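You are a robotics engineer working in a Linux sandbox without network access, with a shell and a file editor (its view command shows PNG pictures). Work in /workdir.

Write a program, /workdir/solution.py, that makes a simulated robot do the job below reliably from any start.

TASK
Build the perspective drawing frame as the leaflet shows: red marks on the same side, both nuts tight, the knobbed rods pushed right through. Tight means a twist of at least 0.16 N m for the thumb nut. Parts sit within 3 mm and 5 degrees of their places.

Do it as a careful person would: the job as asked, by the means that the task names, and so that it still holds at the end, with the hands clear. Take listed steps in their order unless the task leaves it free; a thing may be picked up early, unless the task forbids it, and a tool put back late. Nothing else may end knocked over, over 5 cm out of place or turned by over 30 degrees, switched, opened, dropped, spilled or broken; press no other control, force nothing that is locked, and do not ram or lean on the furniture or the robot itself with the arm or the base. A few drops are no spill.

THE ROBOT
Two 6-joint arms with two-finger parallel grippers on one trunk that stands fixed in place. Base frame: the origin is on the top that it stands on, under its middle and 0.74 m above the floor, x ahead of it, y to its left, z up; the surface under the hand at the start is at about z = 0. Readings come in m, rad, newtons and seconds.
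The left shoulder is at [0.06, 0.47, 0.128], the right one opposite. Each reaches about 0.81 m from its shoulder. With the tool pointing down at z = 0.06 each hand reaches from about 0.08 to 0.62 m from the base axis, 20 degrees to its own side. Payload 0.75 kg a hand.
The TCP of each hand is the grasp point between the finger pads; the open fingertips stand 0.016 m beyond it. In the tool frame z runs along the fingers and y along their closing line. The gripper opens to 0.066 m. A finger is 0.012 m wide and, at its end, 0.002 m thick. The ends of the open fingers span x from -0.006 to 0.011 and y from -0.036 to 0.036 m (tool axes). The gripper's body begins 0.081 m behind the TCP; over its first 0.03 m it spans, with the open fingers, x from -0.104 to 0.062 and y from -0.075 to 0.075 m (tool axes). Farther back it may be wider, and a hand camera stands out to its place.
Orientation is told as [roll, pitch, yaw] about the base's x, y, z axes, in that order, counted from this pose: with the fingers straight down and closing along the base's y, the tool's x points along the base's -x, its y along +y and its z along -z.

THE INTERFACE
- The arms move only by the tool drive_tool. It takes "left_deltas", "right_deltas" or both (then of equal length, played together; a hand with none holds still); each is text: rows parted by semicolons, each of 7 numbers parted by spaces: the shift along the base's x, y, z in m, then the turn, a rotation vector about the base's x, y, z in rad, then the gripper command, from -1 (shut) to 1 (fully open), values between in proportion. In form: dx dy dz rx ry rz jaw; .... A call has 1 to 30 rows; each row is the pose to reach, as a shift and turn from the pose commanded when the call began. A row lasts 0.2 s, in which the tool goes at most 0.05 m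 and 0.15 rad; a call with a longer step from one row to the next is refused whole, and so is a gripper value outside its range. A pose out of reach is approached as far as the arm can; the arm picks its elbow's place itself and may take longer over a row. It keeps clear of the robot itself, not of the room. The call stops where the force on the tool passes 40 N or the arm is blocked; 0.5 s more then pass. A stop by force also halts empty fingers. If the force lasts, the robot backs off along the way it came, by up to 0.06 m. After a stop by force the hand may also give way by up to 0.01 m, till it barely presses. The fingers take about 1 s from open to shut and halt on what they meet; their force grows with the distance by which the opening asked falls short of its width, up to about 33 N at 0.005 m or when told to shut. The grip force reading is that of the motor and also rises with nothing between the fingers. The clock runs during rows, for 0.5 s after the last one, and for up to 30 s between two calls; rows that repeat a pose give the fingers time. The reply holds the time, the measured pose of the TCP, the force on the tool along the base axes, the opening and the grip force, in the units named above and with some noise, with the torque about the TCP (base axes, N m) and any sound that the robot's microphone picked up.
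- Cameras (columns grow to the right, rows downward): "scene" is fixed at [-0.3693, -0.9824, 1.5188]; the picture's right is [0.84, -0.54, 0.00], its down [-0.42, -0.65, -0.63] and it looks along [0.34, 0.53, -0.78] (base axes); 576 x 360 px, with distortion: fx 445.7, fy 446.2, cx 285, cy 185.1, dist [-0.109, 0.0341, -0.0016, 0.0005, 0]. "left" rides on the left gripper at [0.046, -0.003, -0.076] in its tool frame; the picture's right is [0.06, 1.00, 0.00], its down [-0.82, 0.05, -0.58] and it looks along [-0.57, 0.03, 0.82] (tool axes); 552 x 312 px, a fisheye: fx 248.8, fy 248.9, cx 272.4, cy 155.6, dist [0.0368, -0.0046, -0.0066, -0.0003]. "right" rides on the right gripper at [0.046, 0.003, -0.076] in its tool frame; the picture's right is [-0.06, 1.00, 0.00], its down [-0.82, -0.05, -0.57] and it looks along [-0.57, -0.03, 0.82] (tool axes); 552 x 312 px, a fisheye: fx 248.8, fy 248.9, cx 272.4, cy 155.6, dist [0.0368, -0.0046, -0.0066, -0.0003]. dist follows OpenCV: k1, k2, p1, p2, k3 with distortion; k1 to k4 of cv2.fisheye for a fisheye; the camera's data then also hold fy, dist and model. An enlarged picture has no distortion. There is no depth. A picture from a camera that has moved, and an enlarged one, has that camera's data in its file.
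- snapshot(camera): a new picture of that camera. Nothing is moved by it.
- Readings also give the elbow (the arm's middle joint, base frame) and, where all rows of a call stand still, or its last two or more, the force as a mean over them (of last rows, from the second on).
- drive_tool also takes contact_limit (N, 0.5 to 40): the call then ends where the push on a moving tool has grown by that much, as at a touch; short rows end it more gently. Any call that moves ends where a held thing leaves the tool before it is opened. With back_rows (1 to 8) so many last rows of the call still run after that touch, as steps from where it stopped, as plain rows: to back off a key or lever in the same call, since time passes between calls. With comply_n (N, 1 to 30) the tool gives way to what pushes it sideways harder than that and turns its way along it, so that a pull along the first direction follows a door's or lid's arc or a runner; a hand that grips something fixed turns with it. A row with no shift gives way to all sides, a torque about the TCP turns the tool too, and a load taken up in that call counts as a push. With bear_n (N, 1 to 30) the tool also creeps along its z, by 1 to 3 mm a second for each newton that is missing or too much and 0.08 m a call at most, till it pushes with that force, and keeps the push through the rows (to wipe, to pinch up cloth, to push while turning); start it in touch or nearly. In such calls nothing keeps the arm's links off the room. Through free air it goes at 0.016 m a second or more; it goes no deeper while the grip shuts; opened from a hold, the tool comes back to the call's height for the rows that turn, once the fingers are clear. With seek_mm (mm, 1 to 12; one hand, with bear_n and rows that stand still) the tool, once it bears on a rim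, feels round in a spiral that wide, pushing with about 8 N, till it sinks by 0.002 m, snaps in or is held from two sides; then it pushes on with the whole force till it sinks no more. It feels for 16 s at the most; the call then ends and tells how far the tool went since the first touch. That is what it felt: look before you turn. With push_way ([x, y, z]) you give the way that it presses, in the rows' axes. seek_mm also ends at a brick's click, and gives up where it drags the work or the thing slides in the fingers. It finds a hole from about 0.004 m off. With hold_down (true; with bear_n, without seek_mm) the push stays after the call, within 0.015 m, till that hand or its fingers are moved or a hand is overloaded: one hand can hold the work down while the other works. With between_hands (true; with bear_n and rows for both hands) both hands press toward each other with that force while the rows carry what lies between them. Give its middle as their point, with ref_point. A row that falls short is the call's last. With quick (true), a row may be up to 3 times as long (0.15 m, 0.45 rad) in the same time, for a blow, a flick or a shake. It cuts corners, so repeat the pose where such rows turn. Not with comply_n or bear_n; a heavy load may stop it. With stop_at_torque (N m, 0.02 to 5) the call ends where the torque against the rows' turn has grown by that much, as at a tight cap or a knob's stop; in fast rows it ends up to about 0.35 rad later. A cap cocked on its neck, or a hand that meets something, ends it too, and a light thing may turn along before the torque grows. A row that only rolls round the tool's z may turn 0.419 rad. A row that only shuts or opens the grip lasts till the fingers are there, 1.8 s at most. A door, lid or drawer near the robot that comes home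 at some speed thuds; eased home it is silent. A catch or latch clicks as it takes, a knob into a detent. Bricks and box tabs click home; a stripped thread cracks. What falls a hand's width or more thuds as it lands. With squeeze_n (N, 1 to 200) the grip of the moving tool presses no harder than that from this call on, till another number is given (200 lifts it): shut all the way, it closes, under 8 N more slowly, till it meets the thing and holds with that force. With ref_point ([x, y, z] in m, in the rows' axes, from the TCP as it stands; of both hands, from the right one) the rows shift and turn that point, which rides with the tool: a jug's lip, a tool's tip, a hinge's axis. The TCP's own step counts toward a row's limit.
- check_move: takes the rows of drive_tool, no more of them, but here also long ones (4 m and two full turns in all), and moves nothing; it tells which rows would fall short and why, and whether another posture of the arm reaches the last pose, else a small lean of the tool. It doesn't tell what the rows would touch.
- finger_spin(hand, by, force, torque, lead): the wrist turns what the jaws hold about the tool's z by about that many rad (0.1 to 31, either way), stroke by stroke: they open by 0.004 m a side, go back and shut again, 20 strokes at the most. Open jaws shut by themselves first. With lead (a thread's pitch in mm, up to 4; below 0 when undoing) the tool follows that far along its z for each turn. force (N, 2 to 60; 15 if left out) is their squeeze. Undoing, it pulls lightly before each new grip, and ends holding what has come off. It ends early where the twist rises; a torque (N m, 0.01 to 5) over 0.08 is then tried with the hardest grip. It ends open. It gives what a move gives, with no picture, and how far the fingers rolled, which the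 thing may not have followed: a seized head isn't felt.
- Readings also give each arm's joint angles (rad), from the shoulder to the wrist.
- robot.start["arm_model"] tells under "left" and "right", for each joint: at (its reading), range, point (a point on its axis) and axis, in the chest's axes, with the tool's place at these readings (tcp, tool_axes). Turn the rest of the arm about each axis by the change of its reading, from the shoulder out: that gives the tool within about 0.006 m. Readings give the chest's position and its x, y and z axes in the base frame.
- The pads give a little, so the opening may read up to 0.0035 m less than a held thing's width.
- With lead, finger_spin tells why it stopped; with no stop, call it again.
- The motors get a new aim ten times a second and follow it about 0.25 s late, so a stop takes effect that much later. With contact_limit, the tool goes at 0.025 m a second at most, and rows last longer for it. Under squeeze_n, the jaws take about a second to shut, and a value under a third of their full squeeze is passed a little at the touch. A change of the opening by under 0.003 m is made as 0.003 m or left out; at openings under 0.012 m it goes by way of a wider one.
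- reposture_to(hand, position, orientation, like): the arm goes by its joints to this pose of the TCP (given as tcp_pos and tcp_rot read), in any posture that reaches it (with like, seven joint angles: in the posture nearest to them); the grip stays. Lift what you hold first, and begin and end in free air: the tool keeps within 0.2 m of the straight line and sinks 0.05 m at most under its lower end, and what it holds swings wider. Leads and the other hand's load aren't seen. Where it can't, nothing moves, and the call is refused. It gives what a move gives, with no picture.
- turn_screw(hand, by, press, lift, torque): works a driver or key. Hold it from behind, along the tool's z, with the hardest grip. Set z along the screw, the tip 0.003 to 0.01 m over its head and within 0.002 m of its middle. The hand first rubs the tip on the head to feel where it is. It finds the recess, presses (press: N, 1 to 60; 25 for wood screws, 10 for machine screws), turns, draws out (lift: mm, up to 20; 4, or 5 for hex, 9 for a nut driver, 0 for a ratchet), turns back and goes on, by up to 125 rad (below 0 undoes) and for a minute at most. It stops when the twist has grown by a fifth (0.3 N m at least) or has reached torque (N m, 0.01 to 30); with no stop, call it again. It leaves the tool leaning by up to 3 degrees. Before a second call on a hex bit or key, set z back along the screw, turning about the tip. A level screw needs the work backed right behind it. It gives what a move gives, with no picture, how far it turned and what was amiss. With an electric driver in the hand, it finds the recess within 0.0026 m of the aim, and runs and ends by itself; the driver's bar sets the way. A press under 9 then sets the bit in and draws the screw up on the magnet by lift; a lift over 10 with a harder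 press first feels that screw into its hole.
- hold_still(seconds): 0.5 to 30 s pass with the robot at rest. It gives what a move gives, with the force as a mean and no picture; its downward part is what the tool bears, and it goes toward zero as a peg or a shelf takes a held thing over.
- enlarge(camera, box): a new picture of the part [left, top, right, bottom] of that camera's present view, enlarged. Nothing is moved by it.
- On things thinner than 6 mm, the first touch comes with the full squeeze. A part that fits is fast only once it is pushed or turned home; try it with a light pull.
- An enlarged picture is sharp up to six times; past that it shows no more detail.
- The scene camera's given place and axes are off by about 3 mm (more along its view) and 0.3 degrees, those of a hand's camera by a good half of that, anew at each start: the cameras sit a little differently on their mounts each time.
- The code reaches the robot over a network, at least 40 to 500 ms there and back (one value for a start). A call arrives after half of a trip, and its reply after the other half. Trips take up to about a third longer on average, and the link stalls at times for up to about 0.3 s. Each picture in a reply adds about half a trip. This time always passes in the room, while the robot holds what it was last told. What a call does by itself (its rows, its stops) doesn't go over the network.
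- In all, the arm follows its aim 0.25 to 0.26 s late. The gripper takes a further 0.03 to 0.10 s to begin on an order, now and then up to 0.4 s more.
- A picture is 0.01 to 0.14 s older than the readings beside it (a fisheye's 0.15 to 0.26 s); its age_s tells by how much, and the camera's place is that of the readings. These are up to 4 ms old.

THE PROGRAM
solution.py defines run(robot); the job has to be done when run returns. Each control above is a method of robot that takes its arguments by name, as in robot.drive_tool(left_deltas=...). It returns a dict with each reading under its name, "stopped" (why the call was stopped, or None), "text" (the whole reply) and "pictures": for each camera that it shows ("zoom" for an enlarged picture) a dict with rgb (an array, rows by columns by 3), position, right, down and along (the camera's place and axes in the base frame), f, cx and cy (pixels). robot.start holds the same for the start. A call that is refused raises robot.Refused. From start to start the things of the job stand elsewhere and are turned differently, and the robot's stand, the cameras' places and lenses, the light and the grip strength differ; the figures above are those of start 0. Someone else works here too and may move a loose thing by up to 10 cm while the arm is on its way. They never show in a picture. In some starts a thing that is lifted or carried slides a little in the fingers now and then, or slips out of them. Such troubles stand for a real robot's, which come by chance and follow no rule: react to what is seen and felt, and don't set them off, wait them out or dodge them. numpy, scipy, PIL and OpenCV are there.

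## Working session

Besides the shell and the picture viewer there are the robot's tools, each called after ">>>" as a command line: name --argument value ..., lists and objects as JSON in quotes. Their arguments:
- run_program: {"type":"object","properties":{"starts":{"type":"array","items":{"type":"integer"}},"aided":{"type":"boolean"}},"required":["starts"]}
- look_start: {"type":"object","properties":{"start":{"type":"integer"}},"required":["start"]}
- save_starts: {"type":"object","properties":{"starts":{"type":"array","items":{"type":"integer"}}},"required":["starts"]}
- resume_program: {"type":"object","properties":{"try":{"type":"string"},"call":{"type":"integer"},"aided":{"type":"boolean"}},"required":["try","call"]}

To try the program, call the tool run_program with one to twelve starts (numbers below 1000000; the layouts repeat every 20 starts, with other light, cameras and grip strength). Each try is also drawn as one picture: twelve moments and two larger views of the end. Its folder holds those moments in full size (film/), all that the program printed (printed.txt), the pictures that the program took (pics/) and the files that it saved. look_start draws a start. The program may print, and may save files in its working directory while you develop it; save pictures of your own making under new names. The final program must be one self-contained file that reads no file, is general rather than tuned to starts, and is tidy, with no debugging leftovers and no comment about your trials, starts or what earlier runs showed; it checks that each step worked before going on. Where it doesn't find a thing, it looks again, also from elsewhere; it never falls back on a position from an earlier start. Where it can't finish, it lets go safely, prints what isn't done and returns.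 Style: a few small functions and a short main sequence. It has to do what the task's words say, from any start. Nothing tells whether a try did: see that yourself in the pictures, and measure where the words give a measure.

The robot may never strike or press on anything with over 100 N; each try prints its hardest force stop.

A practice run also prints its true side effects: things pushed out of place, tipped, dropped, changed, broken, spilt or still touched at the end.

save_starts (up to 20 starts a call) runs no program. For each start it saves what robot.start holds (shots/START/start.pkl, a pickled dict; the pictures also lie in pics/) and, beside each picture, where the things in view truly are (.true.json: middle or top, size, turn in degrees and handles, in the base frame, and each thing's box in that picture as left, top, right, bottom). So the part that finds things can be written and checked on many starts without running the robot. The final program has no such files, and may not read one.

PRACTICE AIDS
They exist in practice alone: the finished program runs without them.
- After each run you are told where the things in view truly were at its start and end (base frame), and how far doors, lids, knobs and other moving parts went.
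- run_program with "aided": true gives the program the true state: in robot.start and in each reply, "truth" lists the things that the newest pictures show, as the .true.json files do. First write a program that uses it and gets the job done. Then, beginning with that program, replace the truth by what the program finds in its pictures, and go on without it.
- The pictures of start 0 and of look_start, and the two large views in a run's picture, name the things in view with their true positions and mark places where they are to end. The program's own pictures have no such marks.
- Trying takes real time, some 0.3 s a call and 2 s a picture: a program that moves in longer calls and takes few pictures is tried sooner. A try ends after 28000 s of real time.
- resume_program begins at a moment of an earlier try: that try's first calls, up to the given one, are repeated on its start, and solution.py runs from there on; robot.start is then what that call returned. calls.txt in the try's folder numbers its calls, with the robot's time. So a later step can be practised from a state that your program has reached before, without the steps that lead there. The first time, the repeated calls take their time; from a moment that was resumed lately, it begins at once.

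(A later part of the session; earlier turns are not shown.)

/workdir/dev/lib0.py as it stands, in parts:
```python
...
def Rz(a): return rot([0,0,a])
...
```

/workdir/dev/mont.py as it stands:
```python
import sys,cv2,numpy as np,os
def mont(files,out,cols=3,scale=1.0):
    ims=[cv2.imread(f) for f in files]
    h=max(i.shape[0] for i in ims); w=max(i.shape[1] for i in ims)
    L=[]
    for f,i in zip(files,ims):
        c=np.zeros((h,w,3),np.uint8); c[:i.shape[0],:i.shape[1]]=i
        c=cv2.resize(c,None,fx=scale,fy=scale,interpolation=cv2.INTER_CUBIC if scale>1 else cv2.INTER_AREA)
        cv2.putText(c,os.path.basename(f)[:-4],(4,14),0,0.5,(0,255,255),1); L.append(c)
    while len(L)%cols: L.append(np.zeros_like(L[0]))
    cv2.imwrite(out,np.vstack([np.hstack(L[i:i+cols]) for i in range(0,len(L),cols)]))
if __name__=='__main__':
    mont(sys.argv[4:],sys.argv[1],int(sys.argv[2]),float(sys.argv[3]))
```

```bash
cd /workdir; P=runs/004_start1/pics; python3 dev/mont.py v/a.png 4 0.9 $P/003_*.png $P/004_*.png $P/006_*.png $P/007*.png $P/009*.png $P/010*.png $P/012*.png $P/013*.png $P/085*.png $P/086*.png $P/088*.png $P/089*.png $P/091*.png $P/092*.png $P/095*.png $P/096*.png $P/098*.png $P/099*.png $P/101*.png $P/102*.png; cat $P/004_zoom.json
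```

```text
{"position": [0.2251, -0.0788, 0.332], "right": [-0.7449, 0.6669, 0.0182], "down": [0.4957, 0.5349, 0.6843], "along": [0.4466, 0.5188, -0.7289], "f": 381.9, "cx": 266.8, "cy": 428.1, "age_s": 0.157}[ WARN:0@0.021] global loadsave.cpp:275 findDecoder imread_('runs/004_start1/pics/006_*.png'): can't open/read file: check file path/integrity
[ WARN:0@0.026] global loadsave.cpp:275 findDecoder imread_('runs/004_start1/pics/009*.png'): can't open/read file: check file path/integrity
[ WARN:0@0.026] global loadsave.cpp:275 findDecoder imread_('runs/004_start1/pics/010*.png'): can't open/read file: check file path/integrity
[ WARN:0@0.035] global loadsave.cpp:275 findDecoder imread_('runs/004_start1/pics/013*.png'): can't open/read file: check file path/integrity
[ WARN:0@0.043] global loadsave.cpp:275 findDecoder imread_('runs/004_start1/pics/086*.png'): can't open/read file: check file path/integrity
[ WARN:0@0.056] global loadsave.cpp:275 findDecoder imread_('runs/004_start1/pics/091*.png'): can't open/read file: check file path/integrity
[ WARN:0@0.056] global loadsave.cpp:275 findDecoder imread_('runs/004_start1/pics/092*.png'): can't open/read file: check file path/integrity
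[ WARN:0@0.056] global loadsave.cpp:275 findDecoder imread_('runs/004_start1/pics/095*.png'): can't open/read file: check file path/integrity
[ WARN:0@0.056] global loadsave.cpp:275 findDecoder imread_('runs/004_start1/pics/096*.png'): can't open/read file: check file path/integrity
Traceback (most recent call last):
  File "/workdir/dev/mont.py", line 13, in <module>
    mont(sys.argv[4:],sys.argv[1],int(sys.argv[2]),float(sys.argv[3]))
    ~~~~^^^^^^^^^^^^^^^^^^^^^^^^^^^^^^^^^^^^^^^^^^^^^^^^^^^^^^^^^^^^^^
  File "/workdir/dev/mont.py", line 4, in mont
    h=max(i.shape[0] for i in ims); w=max(i.shape[1] for i in ims)
  File "/workdir/dev/mont.py", line 4, in <genexpr>
    h=max(i.shape[0] for i in ims); w=max(i.shape[1] for i in ims)
          ^^^^^^^
AttributeError: 'NoneType' object has no attribute 'shape'
```

View /workdir/v/a.png

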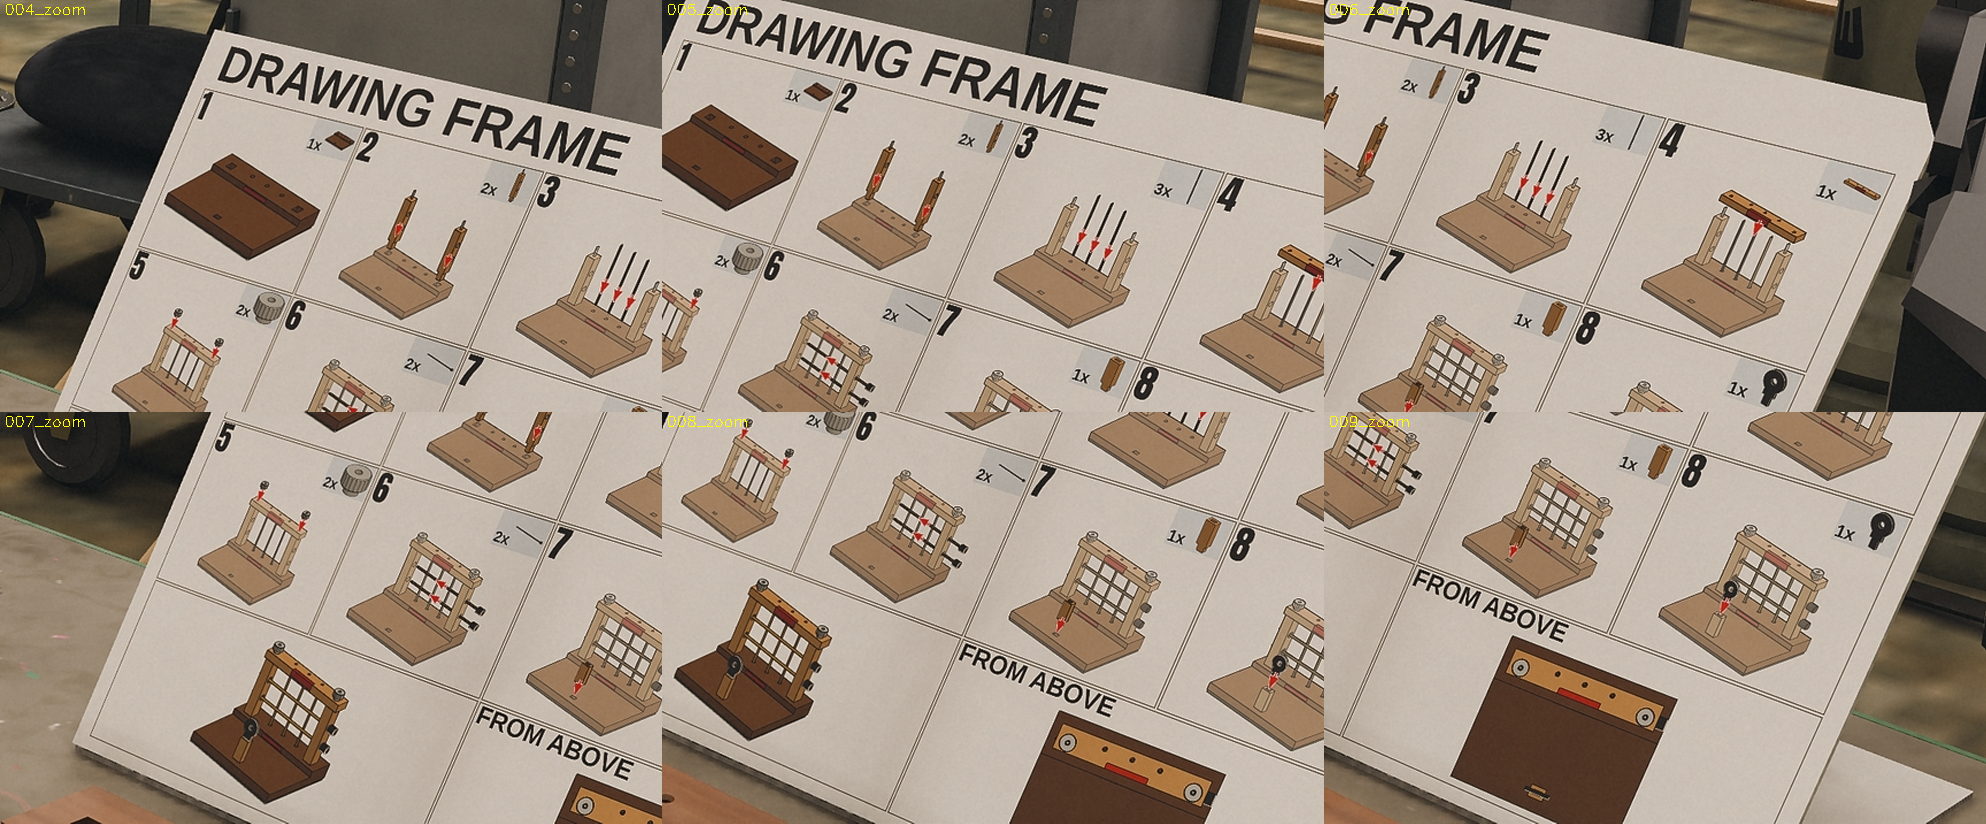

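```bash
cd /workdir; P=runs/004_start1/pics; ls $P | grep png | tr '\n' ' '; F=($(ls $P/*.png | tail -n +4)); python3 dev/mont.py v/a.png 4 0.9 ${F[@]:0:8} ${F[@]: -12}
```

```text
000_left.png 000_right.png 000_scene.png 003_right.png 004_zoom.png 007_right.png 008_zoom.png 011_right.png 012_zoom.png 014_right.png 015_zoom.png 018_right.png 019_zoom.png 024_right.png 025_zoom.png 031_right.png 032_zoom.png 038_right.png 039_zoom.png 045_right.png 046_zoom.png 052_right.png 053_zoom.png 059_right.png 060_zoom.png 070_right.png 071_zoom.png 075_right.png 076_zoom.png 079_right.png 080_zoom.png 084_right.png 085_zoom.png 088_right.png 089_zoom.png 093_right.png 094_zoom.png 098_right.png 099_zoom.png 101_right.png 102_zoom.png 105_right.png 106_zoom.png 109_left.png 111_zoom.png 113_left.png 114_zoom.png 117_left.png 118_zoom.png 
```

View /workdir/v/a.png

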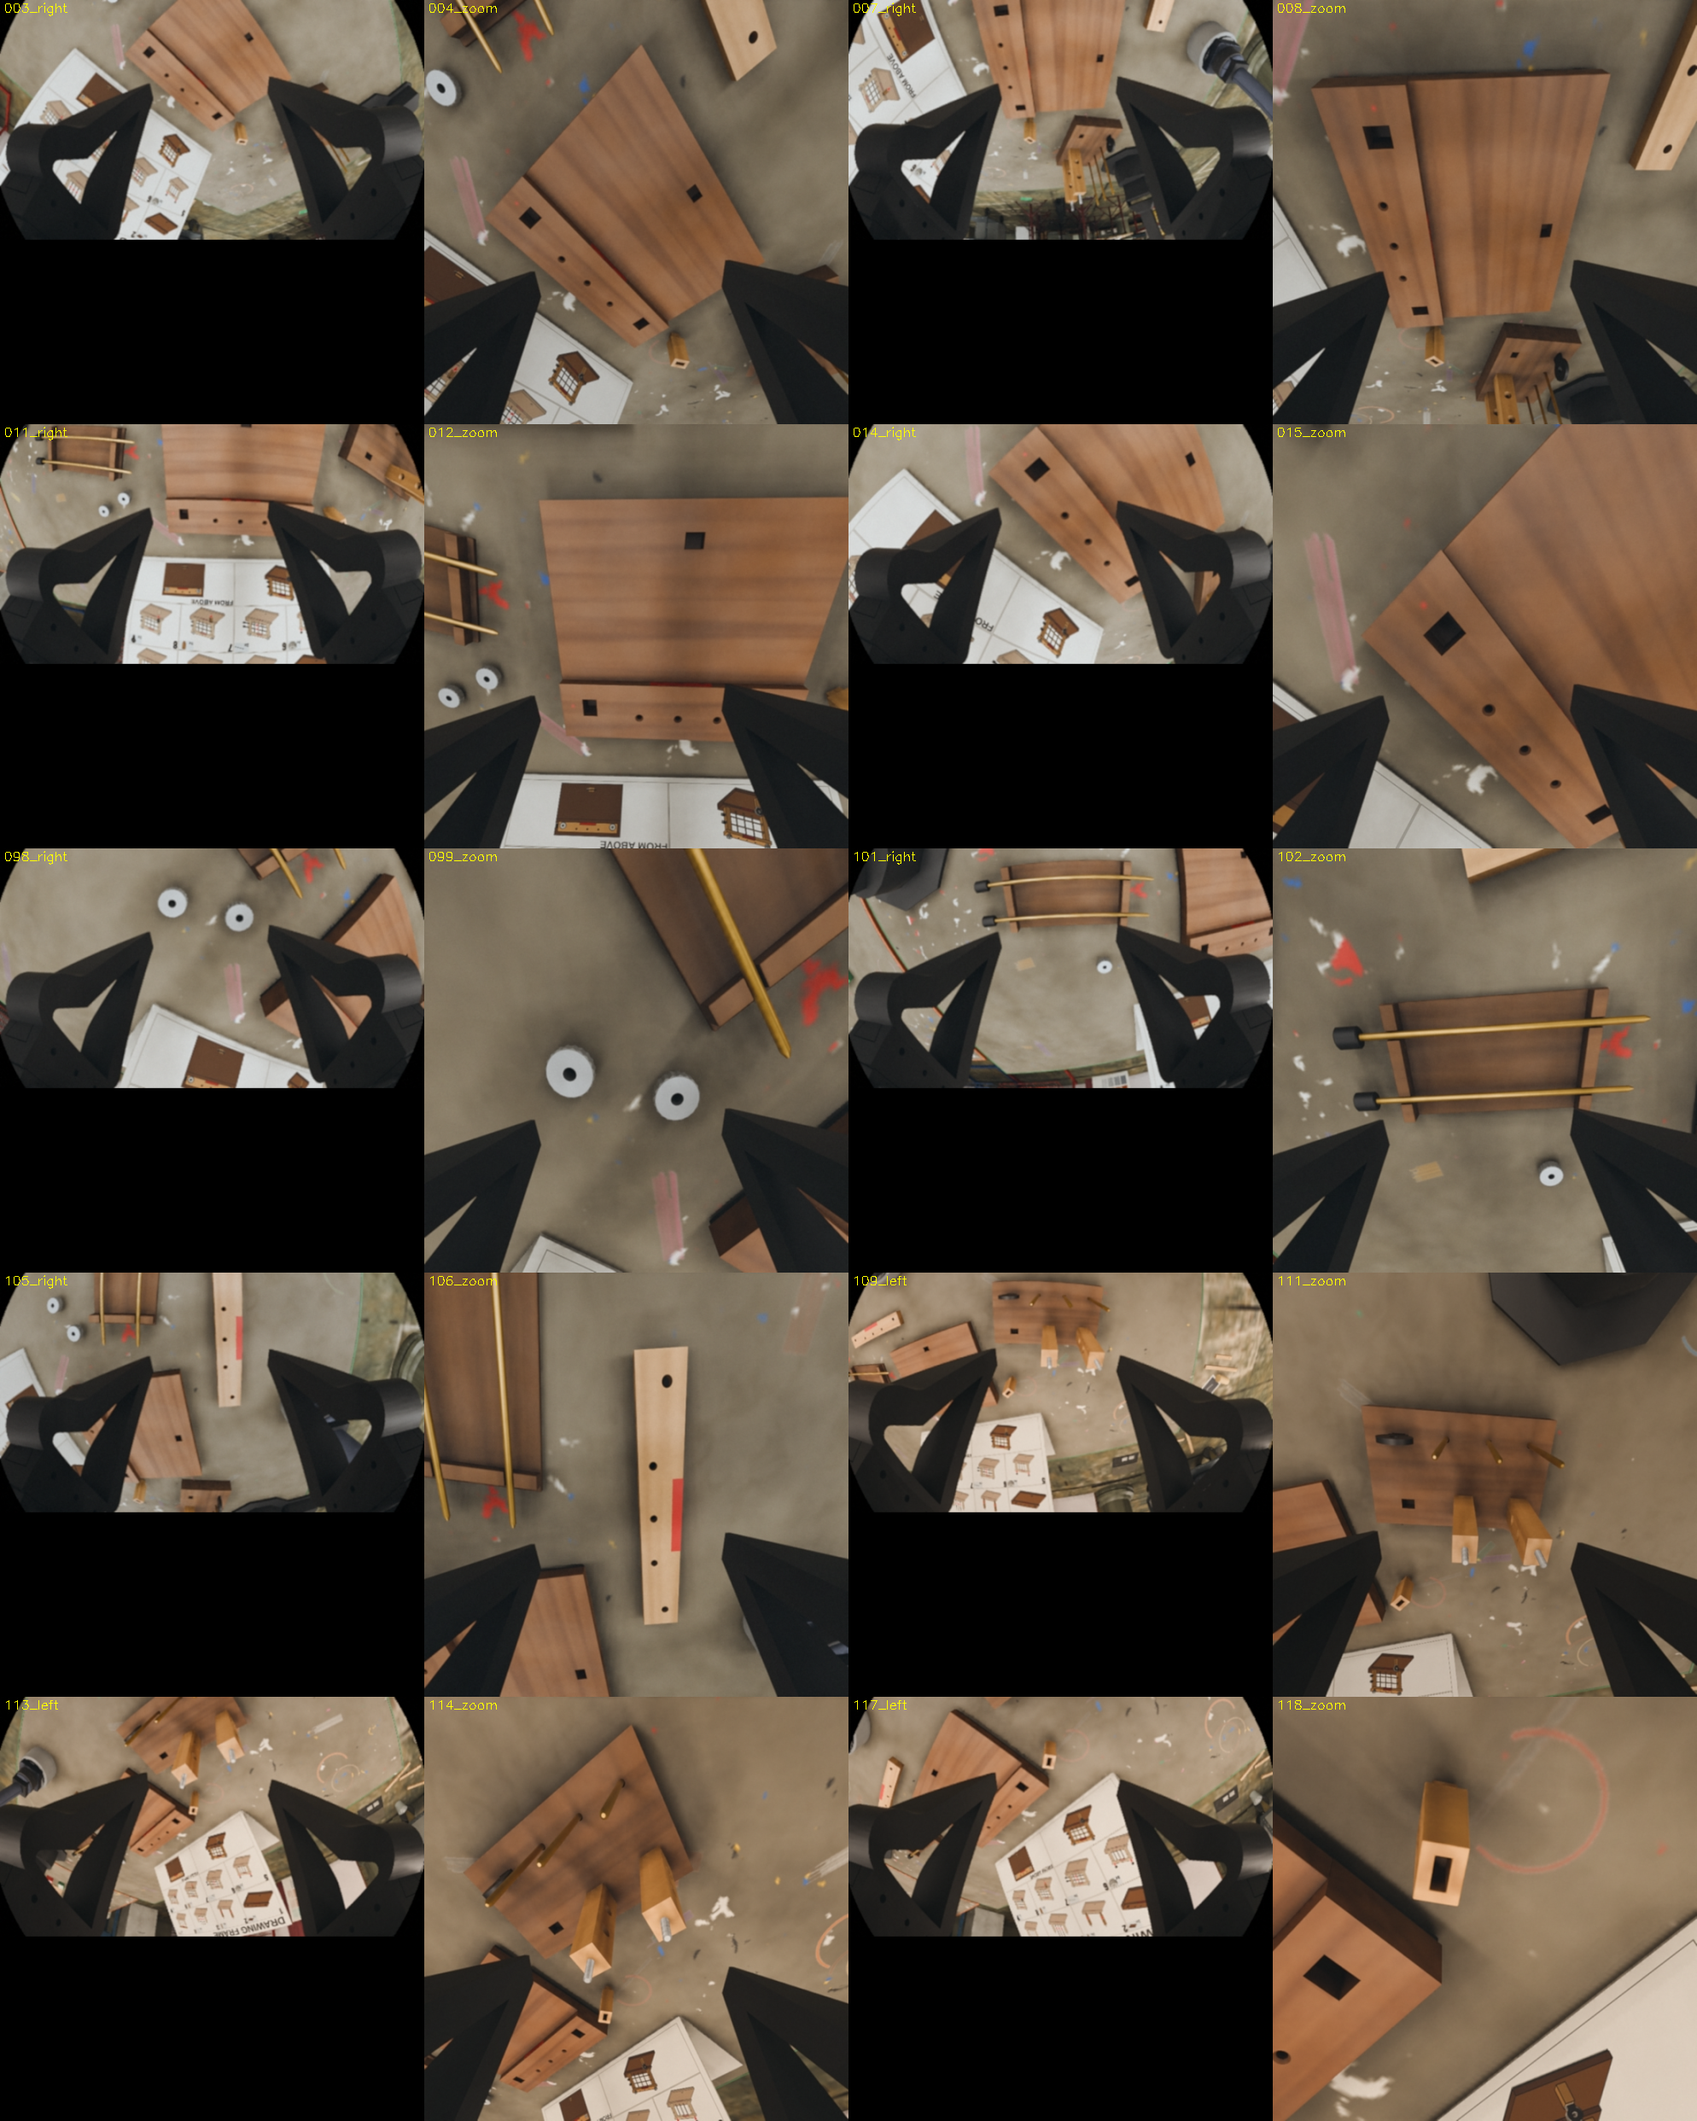

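```bash
cd /workdir; cat > dev/util.py <<'E'
import json,cv2,numpy as np,glob,pickle,os
def loadpic(f):
    f=f[:-4] if f.endswith('.png') else f
    p=json.load(open(f+'.json'))
    for k in ('position','right','down','along','dist'):
        if k in p: p[k]=np.array(p[k],float)
    p['rgb']=cv2.imread(f+'.png')[...,::-1].copy(); p['file']=f
    return p
def ray(p,u,v):
    return p['along']+p['right']*(u-p['cx'])/p['f']+p['down']*(v-p['cy'])/p['f']
def onz(p,u,v,z):
    d=ray(p,u,v); return p['position']+d*(z-p['position'][2])/d[2]
E
python3 - <<'E'
import sys; sys.path.insert(0,'dev')
from util import *; from lib0 import *
np.set_printoptions(precision=1,suppress=True)
def show(f,c,yaw,pts,off):
    p=loadpic(f); R=Rz(np.radians(yaw))
    for n,(u,v),z in pts:
        X=onz(p,(u-off[0])/1.15,(v-off[1])/1.15,z); print(n,R.T@(X-[c[0],c[1],0])*1000)
def height(f,off,a,b,z):
    p=loadpic(f); X=onz(p,(a[0]-off[0])/1.15,(a[1]-off[1])/1.15,z); d=ray(p,(b[0]-off[0])/1.15,(b[1]-off[1])/1.15)
    t=(X-p['position'])[:2]@d[:2]/(d[:2]@d[:2]); return round((p['position']+t*d)[2]*1000,1)
P='runs/002_start1/pics/'
show(P+'010_zoom',(.309,.025),-92,[('fl',(117,176),.022),('fr',(358,326),.022),('sbr',(567,205),.037),('sfr',(508,232),.037),('sfl',(262,101),.037),('sl',(311,108),.037),('sr',(500,203),.037),('h1',(370,128),.037),('h2',(410,149),.037),('h3',(452,170),.037),('ps',(256,232),.022),('sr1',(483,204),.037),('sr2',(500,195),.037)],(0,0))
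print('slab',height(P+'010_zoom',(0,0),(508,232),(508,250),.037),'bottom',height(P+'010_zoom',(0,0),(358,326),(358,349),.022))
show(P+'011_zoom',(.238,.304),-106,[('c',(971,375),.03),('c2',(1172,331),.03),('hole',(1104,310),.03),('r1',(913,242),.03),('r2',(937,271),.03),('r3',(961,301),.03),('peep',(993,344),.03),('u',(1047,276),.03),('u',(1087,267),.03)],(662,0))
print('top',height(P+'011_zoom',(662,0),(1047,276),(1044,86),.03),'holes',[height(P+'011_zoom',(662,0),(1067,271),q,.03) for q in ((1067,211),(1065,148))])
show(P+'012_zoom',(.132,-.128),-95,[('h',q,.016) for q in [(1521,88),(1609,135),(1670,181),(1734,230),(1805,309),(1477,81),(1534,56),(1874,313),(1812,348),(1583,167),(1598,159),(1691,232)]],(1324,0))
show(P+'013_zoom',(.246,-.254),-106,[('h',q,.023) for q in [(128,511),(140,519),(289,460),(301,468),(360,726),(377,738),(535,656),(550,668)]]+[('rod',q,.02) for q in [(124,465),(210,439),(449,757),(547,716)]]+[('base',q,.004) for q in [(121,538),(380,785)]],(0,412))
print('post',height(P+'014_zoom',(662,412),(1039,535),(1035,679),.061))
show(P+'014_zoom',(.371,.189),121,[('t',q,.061) for q in [(975,526),(1039,535),(1061,514),(991,505),(993,523),(1032,528),(1041,517)]]+[('b',q,0) for q in [(987,705),(1032,711),(1039,701)]],(662,412))
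E
```

```text
fl [-122.7  -92.5   22. ]
fr [117.4 -92.7  22. ]
sbr [122.6 102.4  37. ]
sfr [119.8  43.9  37. ]
sfl [-124.    49.8   37. ]
sl [-91.5  70.6  37. ]
sr [92.2 69.4 37. ]
h1 [-40.   81.4  37. ]
h2 [ 1.2 79.8 37. ]
h3 [41.1 79.4 37. ]
ps [ -2.5 -67.   22. ]
sr1 [85.8 59.5 37. ]
sr2 [85.2 77.9 37. ]
slab 23.4 bottom 5.1
c [ 98.9 -52.9  30. ]
c2 [98.  66.8 30. ]
hole [57.4 42.3 30. ]
r1 [-79.1 -28.3  30. ]
r2 [-33.2 -28.1  30. ]
r3 [ 11.2 -28.3  30. ]
peep [ 69.9 -29.8  30. ]
u [ 1.3 29.  30. ]
u [-0.1 55.2 30. ]
top 150.3 holes [np.float64(69.3), np.float64(109.4)]
h [-91.3  -0.5  16. ]
h [-40.1   9.3  16. ]
h [ 0.2  9.5 16. ]
h [40.   9.4 16. ]
h [91.4 -1.  16. ]
h [-107.7  -13.6   16. ]
h [-107.9   20.2   16. ]
h [109.   19.2  16. ]
h [108.4 -14.5  16. ]
h [-29.4 -14.6  16. ]
h [-29.8  -5.7  16. ]
h [30.4 -5.9 16. ]
h [-78.6 -44.1  23. ]
h [-71.4 -42.7  23. ]
h [-78.8  48.   23. ]
h [-71.3  48.8  23. ]
h [ 73.1 -44.1  23. ]
h [ 80.9 -42.7  23. ]
h [72.1 48.2 23. ]
h [80.1 48.2 23. ]
rod [-112.  -22.   20.]
rod [-112.    28.2   20. ]
rod [ 98.3 -22.2  20. ]
rod [97.7 28.9 20. ]
base [-83.5 -42.4   4. ]
base [ 86.5 -42.7   4. ]
post 14.4
t [ 6.8  2.3 61. ]
t [-12.5   2.7  61. ]
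t [-14.9 -13.5  61. ]
t [  6.3 -13.4  61. ]
t [ 2.4 -1.3 61. ]
t [-9.3 -1.4 61. ]
t [-9.9 -9.7 61. ]
b [ 3.7 -4.   0. ]
b [-10.   -4.4   0. ]
b [-10.3 -11.3   0. ]
```

```bash
mkdir -p /workdir/src; cd /workdir; cat > src/a_geom.py <<'E'
import itertools
import math

import cv2
import numpy as np
from scipy.spatial import ConvexHull
from scipy.spatial.transform import Rotation

MM = 0.001
DEG = math.pi / 180
X, Y, Z = np.eye(3)


# ---------------------------------------------------------------- geometry

def unit(v):
    v = np.asarray(v, float)
    return v / (np.linalg.norm(v, axis=-1, keepdims=True) + 1e-12)


def norm(v):
    return float(np.linalg.norm(v))


def rot(v):
    return cv2.Rodrigues(np.asarray(v, float))[0]


def rotvec(R):
    return Rotation.from_matrix(R).as_rotvec()


def pose(R=None, p=(0, 0, 0)):
    T = np.eye(4)
    if R is not None:
        T[:3, :3] = R
    T[:3, 3] = p
    return T


def shift(p):
    return pose(None, p)


def turn(v):
    return pose(rot(v))


def inv(T):
    return pose(T[:3, :3].T, -T[:3, :3].T @ T[:3, 3])


def apply(T, P):
    return np.asarray(P, float) @ T[:3, :3].T + T[:3, 3]


def wrap(a):
    return (a + math.pi) % (2 * math.pi) - math.pi


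def yaw_of(T):
    return math.atan2(T[1, 0], T[0, 0])


def flat(x, y, yaw, z=0.0):
    return pose(rot(Z * yaw), (x, y, z))


def angle(a, b):
    return math.atan2(norm(np.cross(a, b)), float(np.dot(a, b)))


def swing(a, b):
    """The shortest turn that takes direction a to direction b."""
    return rot(unit(np.cross(a, b)) * angle(a, b))


def gap(A, B):
    """Shift and rotation vector, in base axes, that take pose A to pose B."""
    return np.r_[B[:3, 3] - A[:3, 3], rotvec(B[:3, :3] @ A[:3, :3].T)]


def moved(A, d):
    return pose(rot(d[3:]) @ A[:3, :3], A[:3, 3] + d[:3])
E
cat > src/c_vision.py <<'E'


# ---------------------------------------------------------------- shapes

class Shape:
    """Edges and solids of a rigid part, built from measures in millimetres."""

    def __init__(self):
        self.lines, self.tubes, self.solids, self.corners = [], [], [], []

    def solid(self, points):
        points = np.array(points, float) * MM
        self.corners.append(points)
        self.solids.append(np.unique(ConvexHull(points).equations.round(7), axis=0))
        return self

    def line(self, a, b, face, other=None, dark=(0, 0, 0)):
        """An edge between two faces; dark points to the side of a hole."""
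        other = face if other is None else other
        self.lines.append(np.r_[np.multiply(a, MM), np.multiply(b, MM), face, other, dark])
        return self

    def box(self, lo, hi, skip=lambda mid: False):
        self.solid(list(itertools.product(*zip(lo, hi))))
        for k, (s, t) in itertools.product(range(3), itertools.product((0, 1), repeat=2)):
            i, j = (k + 1) % 3, (k + 2) % 3
            a, b = np.array(lo, float), np.array(hi, float)
            a[i] = b[i] = (lo, hi)[s][i]
            a[j] = b[j] = (lo, hi)[t][j]
            if not skip((a + b) / 2):
                self.line(a, b, np.eye(3)[i] * (2 * s - 1), np.eye(3)[j] * (2 * t - 1))
        return self

    def outline(self, points, face, hole=False, walls=False):
        points = np.array(points, float)
        mid = points.mean(0)
        for a, b in zip(points, np.roll(points, -1, 0)):
            inward = unit(np.cross(face, b - a))
            inward *= np.sign(inward @ (mid - a))
            self.line(a, b, face, -inward if walls else None, inward * hole)
        return self

    def slot(self, x, y, z, wide, deep):
        corners = [(x + i * wide / 2, y + j * deep / 2, z) for i, j in ((-1, -1), (1, -1), (1, 1), (-1, 1))]
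        return self.outline(corners, Z, hole=True)

    def ring(self, mid, face, radius, hole=False, walls=False):
        return self.outline(circle(mid, face, radius, 16, 1.013), face, hole, walls)

    def tube(self, a, b, ra, rb=None):
        rb = ra if rb is None else rb
        axis = unit(np.subtract(b, a))
        self.tubes.append(np.r_[a, b, ra, rb] * MM)
        return self.solid(np.vstack([circle(a, axis, ra, 10), circle(b, axis, rb, 10)]))

    def edges(self, eye):
        """The lines that face a camera at eye, with the outlines of round bodies."""
        found = list(self.lines)
        for tube in self.tubes:
            a, b, ra, rb = tube[:3], tube[3:6], tube[6], tube[7]
            axis = unit(b - a)
            off = eye - a - axis * ((eye - a) @ axis)
            c = (ra + (rb - ra) * ((eye - a) @ axis) / norm(b - a)) / max(norm(off), 1e-6)
            if abs(c) < 0.8:
                for side in (-1, 1):
                    n = unit(off) * c + side * math.sqrt(1 - c * c) * unit(np.cross(axis, off))
                    look = unit(eye - a)
                    found.append(np.r_[a + n * ra, b + n * rb, look, look, 0, 0, 0])
        found = np.array(found).reshape(-1, 15)
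        look = unit(eye - (found[:, :3] + found[:, 3:6]) / 2)
        facing = np.maximum((found[:, 6:9] * look).sum(1), (found[:, 9:12] * look).sum(1))
        return found[facing > 0.12]

    def hides(self, eye, points, margin):
        """Which of the points lie behind this shape, seen from eye."""
        hidden = np.zeros(len(points), bool)
        rays = points - eye
        for planes in self.solids:
            start = planes[:, :3] @ eye + planes[:, 3] - margin
            rate = rays @ planes[:, :3].T
            rate[np.abs(rate) < 1e-12] = 1e-12
            t = -start / rate
            enter = np.where(rate < 0, t, 0).max(1)
            leave = np.where(rate > 0, t, 1).min(1)
            hidden |= np.maximum(enter, 0) < np.minimum(leave, 1)
        return hidden


def circle(mid, axis, radius, count, grow=1.0):
    u = unit(np.cross(axis, X if abs(axis[0]) < 0.9 else Y))
    v = np.cross(axis, u)
    t = np.arange(count)[:, None] * 2 * math.pi / count
    return np.asarray(mid, float) + radius * grow * (np.cos(t) * u + np.sin(t) * v)


# ---------------------------------------------------------------- fitting shapes to pictures

class Body:
    """Something with a pose, in the world or riding on a parent."""

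    def __init__(self, name, shape=None, T=None, parent=None):
        self.name, self.shape, self.parent = name, shape, parent
        self.T = np.eye(4) if T is None else T

    @property
    def world(self):
        return self.T if self.parent is None else self.parent.world @ self.T

    def chain(self):
        return [self] + (self.parent.chain() if self.parent else [])

    def attach(self, parent):
        self.T = self.world if parent is None else inv(parent.world) @ self.world
        self.parent = parent


class View:
    """An enlarged picture (free of distortion) and the camera that took it."""

    def __init__(self, picture, parent=None, parent_pose=None):
        axes = np.column_stack([picture[k] for k in ("right", "down", "along")])
        u, _, vt = np.linalg.svd(axes)
        T = pose(u @ vt, picture["position"])
        self.body = Body("camera", T=T if parent_pose is None else inv(parent_pose) @ T, parent=parent)
        self.f, self.mid = picture["f"], np.array([picture["cx"], picture["cy"]])
        self.rgb = np.asarray(picture["rgb"], np.float32)
        self.size = np.array(self.rgb.shape[1::-1])
        self.tone = tones(cv2.GaussianBlur(self.rgb, (0, 0), 0.8))

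    @property
    def eye(self):
        return self.body.world[:3, 3]

    def project(self, points):
        q = apply(inv(self.body.world), points)
        return q[..., :2] / np.maximum(q[..., 2:], 1e-4) * self.f + self.mid

    def rays(self, pixels):
        xy = (np.asarray(pixels, float) - self.mid) / self.f
        return unit(np.concatenate([xy, np.ones_like(xy[..., :1])], -1) @ self.body.world[:3, :3].T)

    def on_level(self, pixels, z):
        rays = self.rays(pixels)
        return self.eye + rays * (z - self.eye[2]) / np.minimum(rays[..., 2:], -1e-3)

    def inside(self, pixels, margin=2):
        return ((pixels > margin) & (pixels < self.size - 1 - margin)).all(-1)


def tones(rgb):
    """Brightness and two colour axes, on a scale where shade matters little."""
    r, g, b = np.moveaxis(np.log(rgb + 14), -1, 0)
    return np.stack([(r + g + b) / 3, 2.0 * (r - g), 1.2 * (g - b)], -1).astype(np.float32)


def pick(image, pixels):
    shape = pixels.shape[:-1]
    maps = pixels.reshape(shape[0], -1, 2).astype(np.float32)
    return cv2.remap(image, maps, None, cv2.INTER_LINEAR, borderMode=cv2.BORDER_REPLICATE).reshape(*shape, -1)


def edge_points(view, body, others, spacing=5.0):
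    """Points on the body's visible edges: place, tangent and dark side, in its own axes."""
    T = body.world
    eye = apply(inv(T), view.eye)
    lines = body.shape.edges(eye)
    a, b = lines[:, :3], lines[:, 3:6]
    span = np.linalg.norm(view.project(apply(T, a)) - view.project(apply(T, b)), axis=1)
    count = np.clip(np.round(span / spacing), 1, 60).astype(int)
    index = np.repeat(np.arange(len(lines)), count)
    part = (np.arange(len(index)) - np.repeat(np.cumsum(count) - count, count) + 0.5) / count[index]
    points = a[index] + (b - a)[index] * part[:, None]
    table = np.column_stack([points, unit(b - a)[index], lines[index, 12:], np.minimum(span / count / spacing, 1)[index]])
    table = table[view.inside(view.project(apply(T, points)))]
    table = table[~body.shape.hides(eye, table[:, :3], -0.15 * MM)]
    for other in others:
        if other is not body and len(table):
            back = inv(other.world)
            near = table[:, :3] + unit(eye - table[:, :3]) * 2 * MM
            table = table[~other.shape.hides(apply(back, view.eye), apply(back @ T, near), 0.3 * MM)]
    return table


def image_edges(view, body, table):
    """World points, pixels, picture normals and signs toward the dark side of edge points."""
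    T = body.world
    points = apply(T, table[:, :3])
    pixels = view.project(points)
    along = unit(view.project(apply(T, table[:, :3] + 1e-4 * table[:, 3:6])) - pixels)
    normal = along[:, ::-1] * (1, -1)
    dark = np.sign(((view.project(apply(T, table[:, :3] + 1e-4 * table[:, 6:9])) - pixels) * normal).sum(1))
    return points, pixels, normal, dark * table[:, 6:9].any(1)


def edge_strength(view, pixels, normal, dark, reach):
    """How much the picture changes across each edge point, for shifts along its normal."""
    steps = np.arange(-reach - 2, reach + 3)
    line = pixels[:, None] + normal[:, None] * steps[None, :, None]
    along = (normal[:, ::-1] * (-1, 1))[:, None]
    tone = sum(pick(view.tone, line + along * k) for k in (-1.5, 0, 1.5)) / 3
    change = tone[:, 2:] - tone[:, :-2]
    light = np.exp(tone[..., 0])
    light = (light[:, 2:] - light[:, :-2]) / cv2.blur(light, (7, 1))[:, 1:-1]
    strength = np.sqrt(light ** 2 + (change[..., 1:] ** 2).sum(-1))
    return np.where(light * dark[:, None] > 0, 0, strength)


def nearest_edges(strength, spread):
    """Offset and weight of the likeliest edge on each line of strengths."""
    left, mid, right = strength[:, :-2], strength[:, 1:-1], strength[:, 2:]
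    reach = mid.shape[1] // 2
    exact = np.arange(-reach, reach + 1) + np.clip(0.5 * (right - left) / np.maximum(2 * mid - left - right, 1e-6), -0.5, 0.5)
    worth = np.where((mid >= left) & (mid > right) & (mid > 0.04), mid / (mid + 0.1), 0)
    best = np.argmax(worth * np.exp(-0.5 * (exact / spread) ** 2), 1)
    rows = np.arange(len(mid))
    return exact[rows, best], worth[rows, best]


def twist_rows(points, pull, body):
    """How the residuals change as the body shifts and turns in its own axes."""
    T = body.world
    return np.hstack([pull @ T[:3, :3], np.cross(points - T[:3, 3], pull) @ T[:3, :3]])


def fit(pairs, free, others=(), reaches=(12, 8, 5, 3, 2, 2)):
    """Move the free bodies, each within its spread, till shapes and pictures agree.

    pairs holds (view, body); free maps a body to six spreads in its own axes.
    Returns, for each pair, the share of its edges that was found and their number.
    """
    bodies = list(free)
    first = [b.T.copy() for b in bodies]
    prior = np.concatenate([1 / np.maximum(free[b], 1e-7) ** 2 for b in bodies]) if bodies else np.zeros(0)
    shares = []
    for step, reach in enumerate(reaches):
        if step % 2 == 0:
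            tables = [edge_points(view, body, others) for view, body in pairs]
        rows, offsets, weights, shares = [], [], [], []
        for (view, body), table in zip(pairs, tables):
            if not len(table):
                shares.append((0.0, 0))
                continue
            points, pixels, normal, dark = image_edges(view, body, table)
            offset, worth = nearest_edges(edge_strength(view, pixels, normal, dark, reach), 0.6 * reach)
            shares.append((float(np.average((worth > 0) & (np.abs(offset) < 1.3), weights=table[:, 9])), len(table)))
            C = view.body.world
            q = apply(inv(C), points)
            pull = np.column_stack([normal, -(normal * q[:, :2]).sum(1) / q[:, 2]]) * view.f / q[:, 2:] @ C[:3, :3].T
            rows.append(np.hstack([np.zeros((len(points), 0))] + [
                twist_rows(points, pull, b) * ((b in body.chain()) - (b in view.body.chain())) for b in bodies]))
            offsets.append(offset)
            weights.append(worth * table[:, 9] * np.where(dark != 0, 2.0, 1.0))
        if not rows or not bodies:
            continue
        J, offset, weight = np.vstack(rows), np.concatenate(offsets), np.concatenate(weights)
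        gone = np.concatenate([gap(np.eye(4), inv(T) @ b.T) for T, b in zip(first, bodies)])
        change = np.zeros(len(prior))
        for scale in (0.6 * reach, 0.35 * reach, 0.25 * reach):
            w = weight / (1 + ((offset - J @ change) / max(scale, 0.5)) ** 2) ** 2 / max(0.5 * reach, 1.5) ** 2
            change = np.linalg.solve(J.T @ (J * w[:, None]) + np.diag(prior), J.T @ (w * offset) - prior * gone)
        for b, d in zip(bodies, change.reshape(-1, 6)):
            b.T = b.T @ pose(rot(d[3:]), d[:3])
    return shares


def spread(shift_mm, turn_deg):
    return np.r_[np.broadcast_to(shift_mm, 3) * MM, np.broadcast_to(turn_deg, 3) * DEG]
E
cat > dev/draw.py <<'E'
import cv2,numpy as np
def draw(S,view,bodies,others=(),scale=1,col=(0,255,0)):
    im=np.ascontiguousarray(view.rgb[...,::-1].astype(np.uint8))
    if scale!=1: im=cv2.resize(im,None,fx=scale,fy=scale,interpolation=cv2.INTER_CUBIC if scale>1 else cv2.INTER_AREA)
    for b in bodies:
        t=S.edge_points(view,b,others)
        if not len(t): continue
        pts,px,n,d=S.image_edges(view,b,t)
        off,w=S.nearest_edges(S.edge_strength(view,px,n,d,2),1.2)
        for p,o,k in zip(px,off,w):
            q=(p+0.5)*scale-0.5
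            c=col if k>0 and abs(o)<1.3 else (0,0,255)
            cv2.circle(im,(int(round(q[0])),int(round(q[1]))),1 if scale>1.2 else 0,c,-1)
    return im
def grid(ims,out,cols):
    h=max(i.shape[0] for i in ims); w=max(i.shape[1] for i in ims); L=[]
    for i in ims:
        c=np.zeros((h,w,3),np.uint8); c[:i.shape[0],:i.shape[1]]=i; L.append(c)
    while len(L)%cols: L.append(np.zeros_like(L[0]))
    cv2.imwrite(out,np.vstack([np.hstack(L[i:i+cols]) for i in range(0,len(L),cols)]))
E
cat > dev/m1.py <<'E'
import sys; sys.path.insert(0,'dev')
from util import *; from draw import *
import types
S=types.ModuleType('S'); exec(open('src/a_geom.py').read()+open('src/c_vision.py').read(),S.__dict__)
globals().update({k:v for k,v in S.__dict__.items() if not k.startswith('__')})
np.set_printoptions(precision=2,suppress=True,linewidth=200)
def mkboard(d):
    s=Shape()
    s.box((-120,-100,d['zb']),(120,100,d['zs']),lambda m: m[1]==100 or (m[2]==d['zs'] and m[1]==0))
    s.box((-120,d['ys'],d['zs']),(120,100,d['zt']),lambda m: m[2]==d['zs'] and m[1]!=d['ys'])
    for x in (-120,120): s.line((x,-100,d['zs']),(x,d['ys'],d['zs']),Z,X*np.sign(x))
    for k in (-1,1): s.slot(k*d['sx'],d['sy'],d['zt'],d['sw'],d['sd'])
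    for k in (-1,0,1): s.ring((k*d['hx'],d['hy'],d['zt']),Z,d['hr'],True)
    s.slot(0,d['py'],d['zs'],d['pw'],d['pd'])
    return s
D=dict(zb=4,zs=23,zt=37,ys=45,sx=91,sy=69,sw=15,sd=19,hx=40,hy=79,hr=4,py=-69,pw=15,pd=13)
def coarse(view,body,others=(),R=60):
    t=edge_points(view,body,others,8); pts,px,n,d=image_edges(view,body,t)
    st=edge_strength(view,px,n,d,int(R*1.5)); st=st/(st+0.1)*(st>0.04); st=cv2.dilate(st.astype(np.float32),np.ones((1,7),np.uint8))
    g=np.stack(np.meshgrid(np.arange(-R,R+1,3),np.arange(-R,R+1,3)),-1).reshape(-1,2)
    idx=np.round(g@n.T).astype(int)+st.shape[1]//2
    sc=(st[np.arange(len(px))[None],idx]*t[:,9]).sum(1); b=g[sc.argmax()]
    c=px.mean(0); C=view.body.world
    Rr=swing(view.rays(c+b),view.rays(c)); view.body.T=inv(view.body.parent.world if view.body.parent else np.eye(4))@pose(Rr@C[:3,:3],C[:3,3])
def dims(mk,D,views,body,keys,others=(),iters=4,viewfree=spread(20,8)):
    for it in range(iters):
        body.shape=mk(D)
        for v in views: fit([(v,body)],{v.body:viewfree},others,(5,3,2,2))
        H=np.zeros((len(keys),)*2); g=np.zeros(len(keys))
        for v in views:
            t=edge_points(v,body,others); pts,px,n,d=image_edges(v,body,t)
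            off,w=nearest_edges(edge_strength(v,px,n,d,6 if it<2 else 3),4 if it<2 else 2); w=w*t[:,9]/(1+(off/(4 if it<2 else 1.5))**2)**2
            eye=apply(inv(body.world),v.eye); L0=body.shape.edges(eye)
            a,b=L0[:,:3],L0[:,3:6]; u=b-a
            s=np.clip(((t[:,None,:3]-a)*u).sum(-1)/(u*u).sum(-1),0,1); dist=np.linalg.norm(a+s[...,None]*u-t[:,None,:3],axis=-1)+1e-3*(1-np.abs(t[:,3:6]@unit(u).T)); k=dist.argmin(1); s=s[np.arange(len(k)),k][:,None]
            J=[]
            for key in keys:
                L1=mk({**D,key:D[key]+1e-4}).edges(eye)
                if len(L1)!=len(L0): J.append(np.zeros(len(k))); continue
                P1=L1[k,:3]*(1-s)+L1[k,3:6]*s; P0=L0[k,:3]*(1-s)+L0[k,3:6]*s
                J.append(((v.project(apply(body.world,P1))-v.project(apply(body.world,P0)))*n).sum(1)/1e-4)
            J=np.array(J).T
            C=v.body.world; q=apply(inv(C),pts); pull=np.column_stack([n,-(n*q[:,:2]).sum(1)/q[:,2]])*v.f/q[:,2:]@C[:3,:3].T
            K=twist_rows(pts,pull,v.body); A=np.linalg.inv(K.T@(K*w[:,None])+np.diag(1/viewfree**2)); B=J.T@(K*w[:,None])
            H+=J.T@(J*w[:,None])-B@A@B.T; g+=J.T@(w*off)-B@A@K.T@(w*off)
        dl=np.linalg.solve(H+np.eye(len(keys))*0.3,g)
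        for key,x in zip(keys,dl): D[key]=round(D[key]+x,3)
    body.shape=mk(D)
    print({k:(round(float(D[k]),2),round(float(s),2)) for k,s in zip(keys,np.sqrt(np.diag(np.linalg.inv(H+np.eye(len(keys))*0.01))))})
if __name__=='__main__':
    board=Body('board',mkboard(D),flat(.309,.025,-92*DEG))
    views=[View(loadpic(f)) for f in ['runs/002_start1/pics/010_zoom']+[f'runs/004_start1/pics/{n:03d}_zoom' for n in (4,8,12,15,19)]]
    for v in views:
        T0=v.body.T.copy()
        coarse(v,board); print(fit([(v,board)],{v.body:spread(20,8)},(),(16,12,8,5,3,2,2)),gap(T0,v.body.T)/spread(1,1))
    dims(mkboard,D,views,board,[k for k in D if k!='zt'],iters=8)
    grid([draw(S,v,[board]) for v in views],'v/a.png',3)
E
python3 dev/m1.py
```

```text
[(0.5030576211040639, 462)] [-23.01   6.75  -3.45  -0.67  -1.12  -0.43]
[(0.42569167125554824, 438)] [12.12 14.4   5.44 -1.62  3.03  0.47]
[(0.40763289609956815, 402)] [23.45 18.2   8.81 -7.41  5.12  0.02]
[(0.6674830002428882, 451)] [ 3.79 -6.14  3.56 -1.79  1.66  0.69]
[(0.4405129674103381, 292)] [15.15  3.29 -1.37 -5.03  4.22 -0.61]
[(0.4959756601864686, 478)] [28.68  7.08 10.01 -4.7   6.21 -0.49]
{'zb': (8.44, 0.21), 'zs': (25.2, 0.15), 'ys': (40.02, 0.09), 'sx': (90.95, 0.09), 'sy': (65.16, 0.11), 'sw': (14.08, 0.15), 'sd': (17.98, 0.17), 'hx': (39.78, 0.21), 'hy': (74.65, 0.19), 'hr': (3.18, 0.13), 'py': (-74.64, 0.14), 'pw': (14.46, 0.35), 'pd': (10.42, 0.25)}
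```

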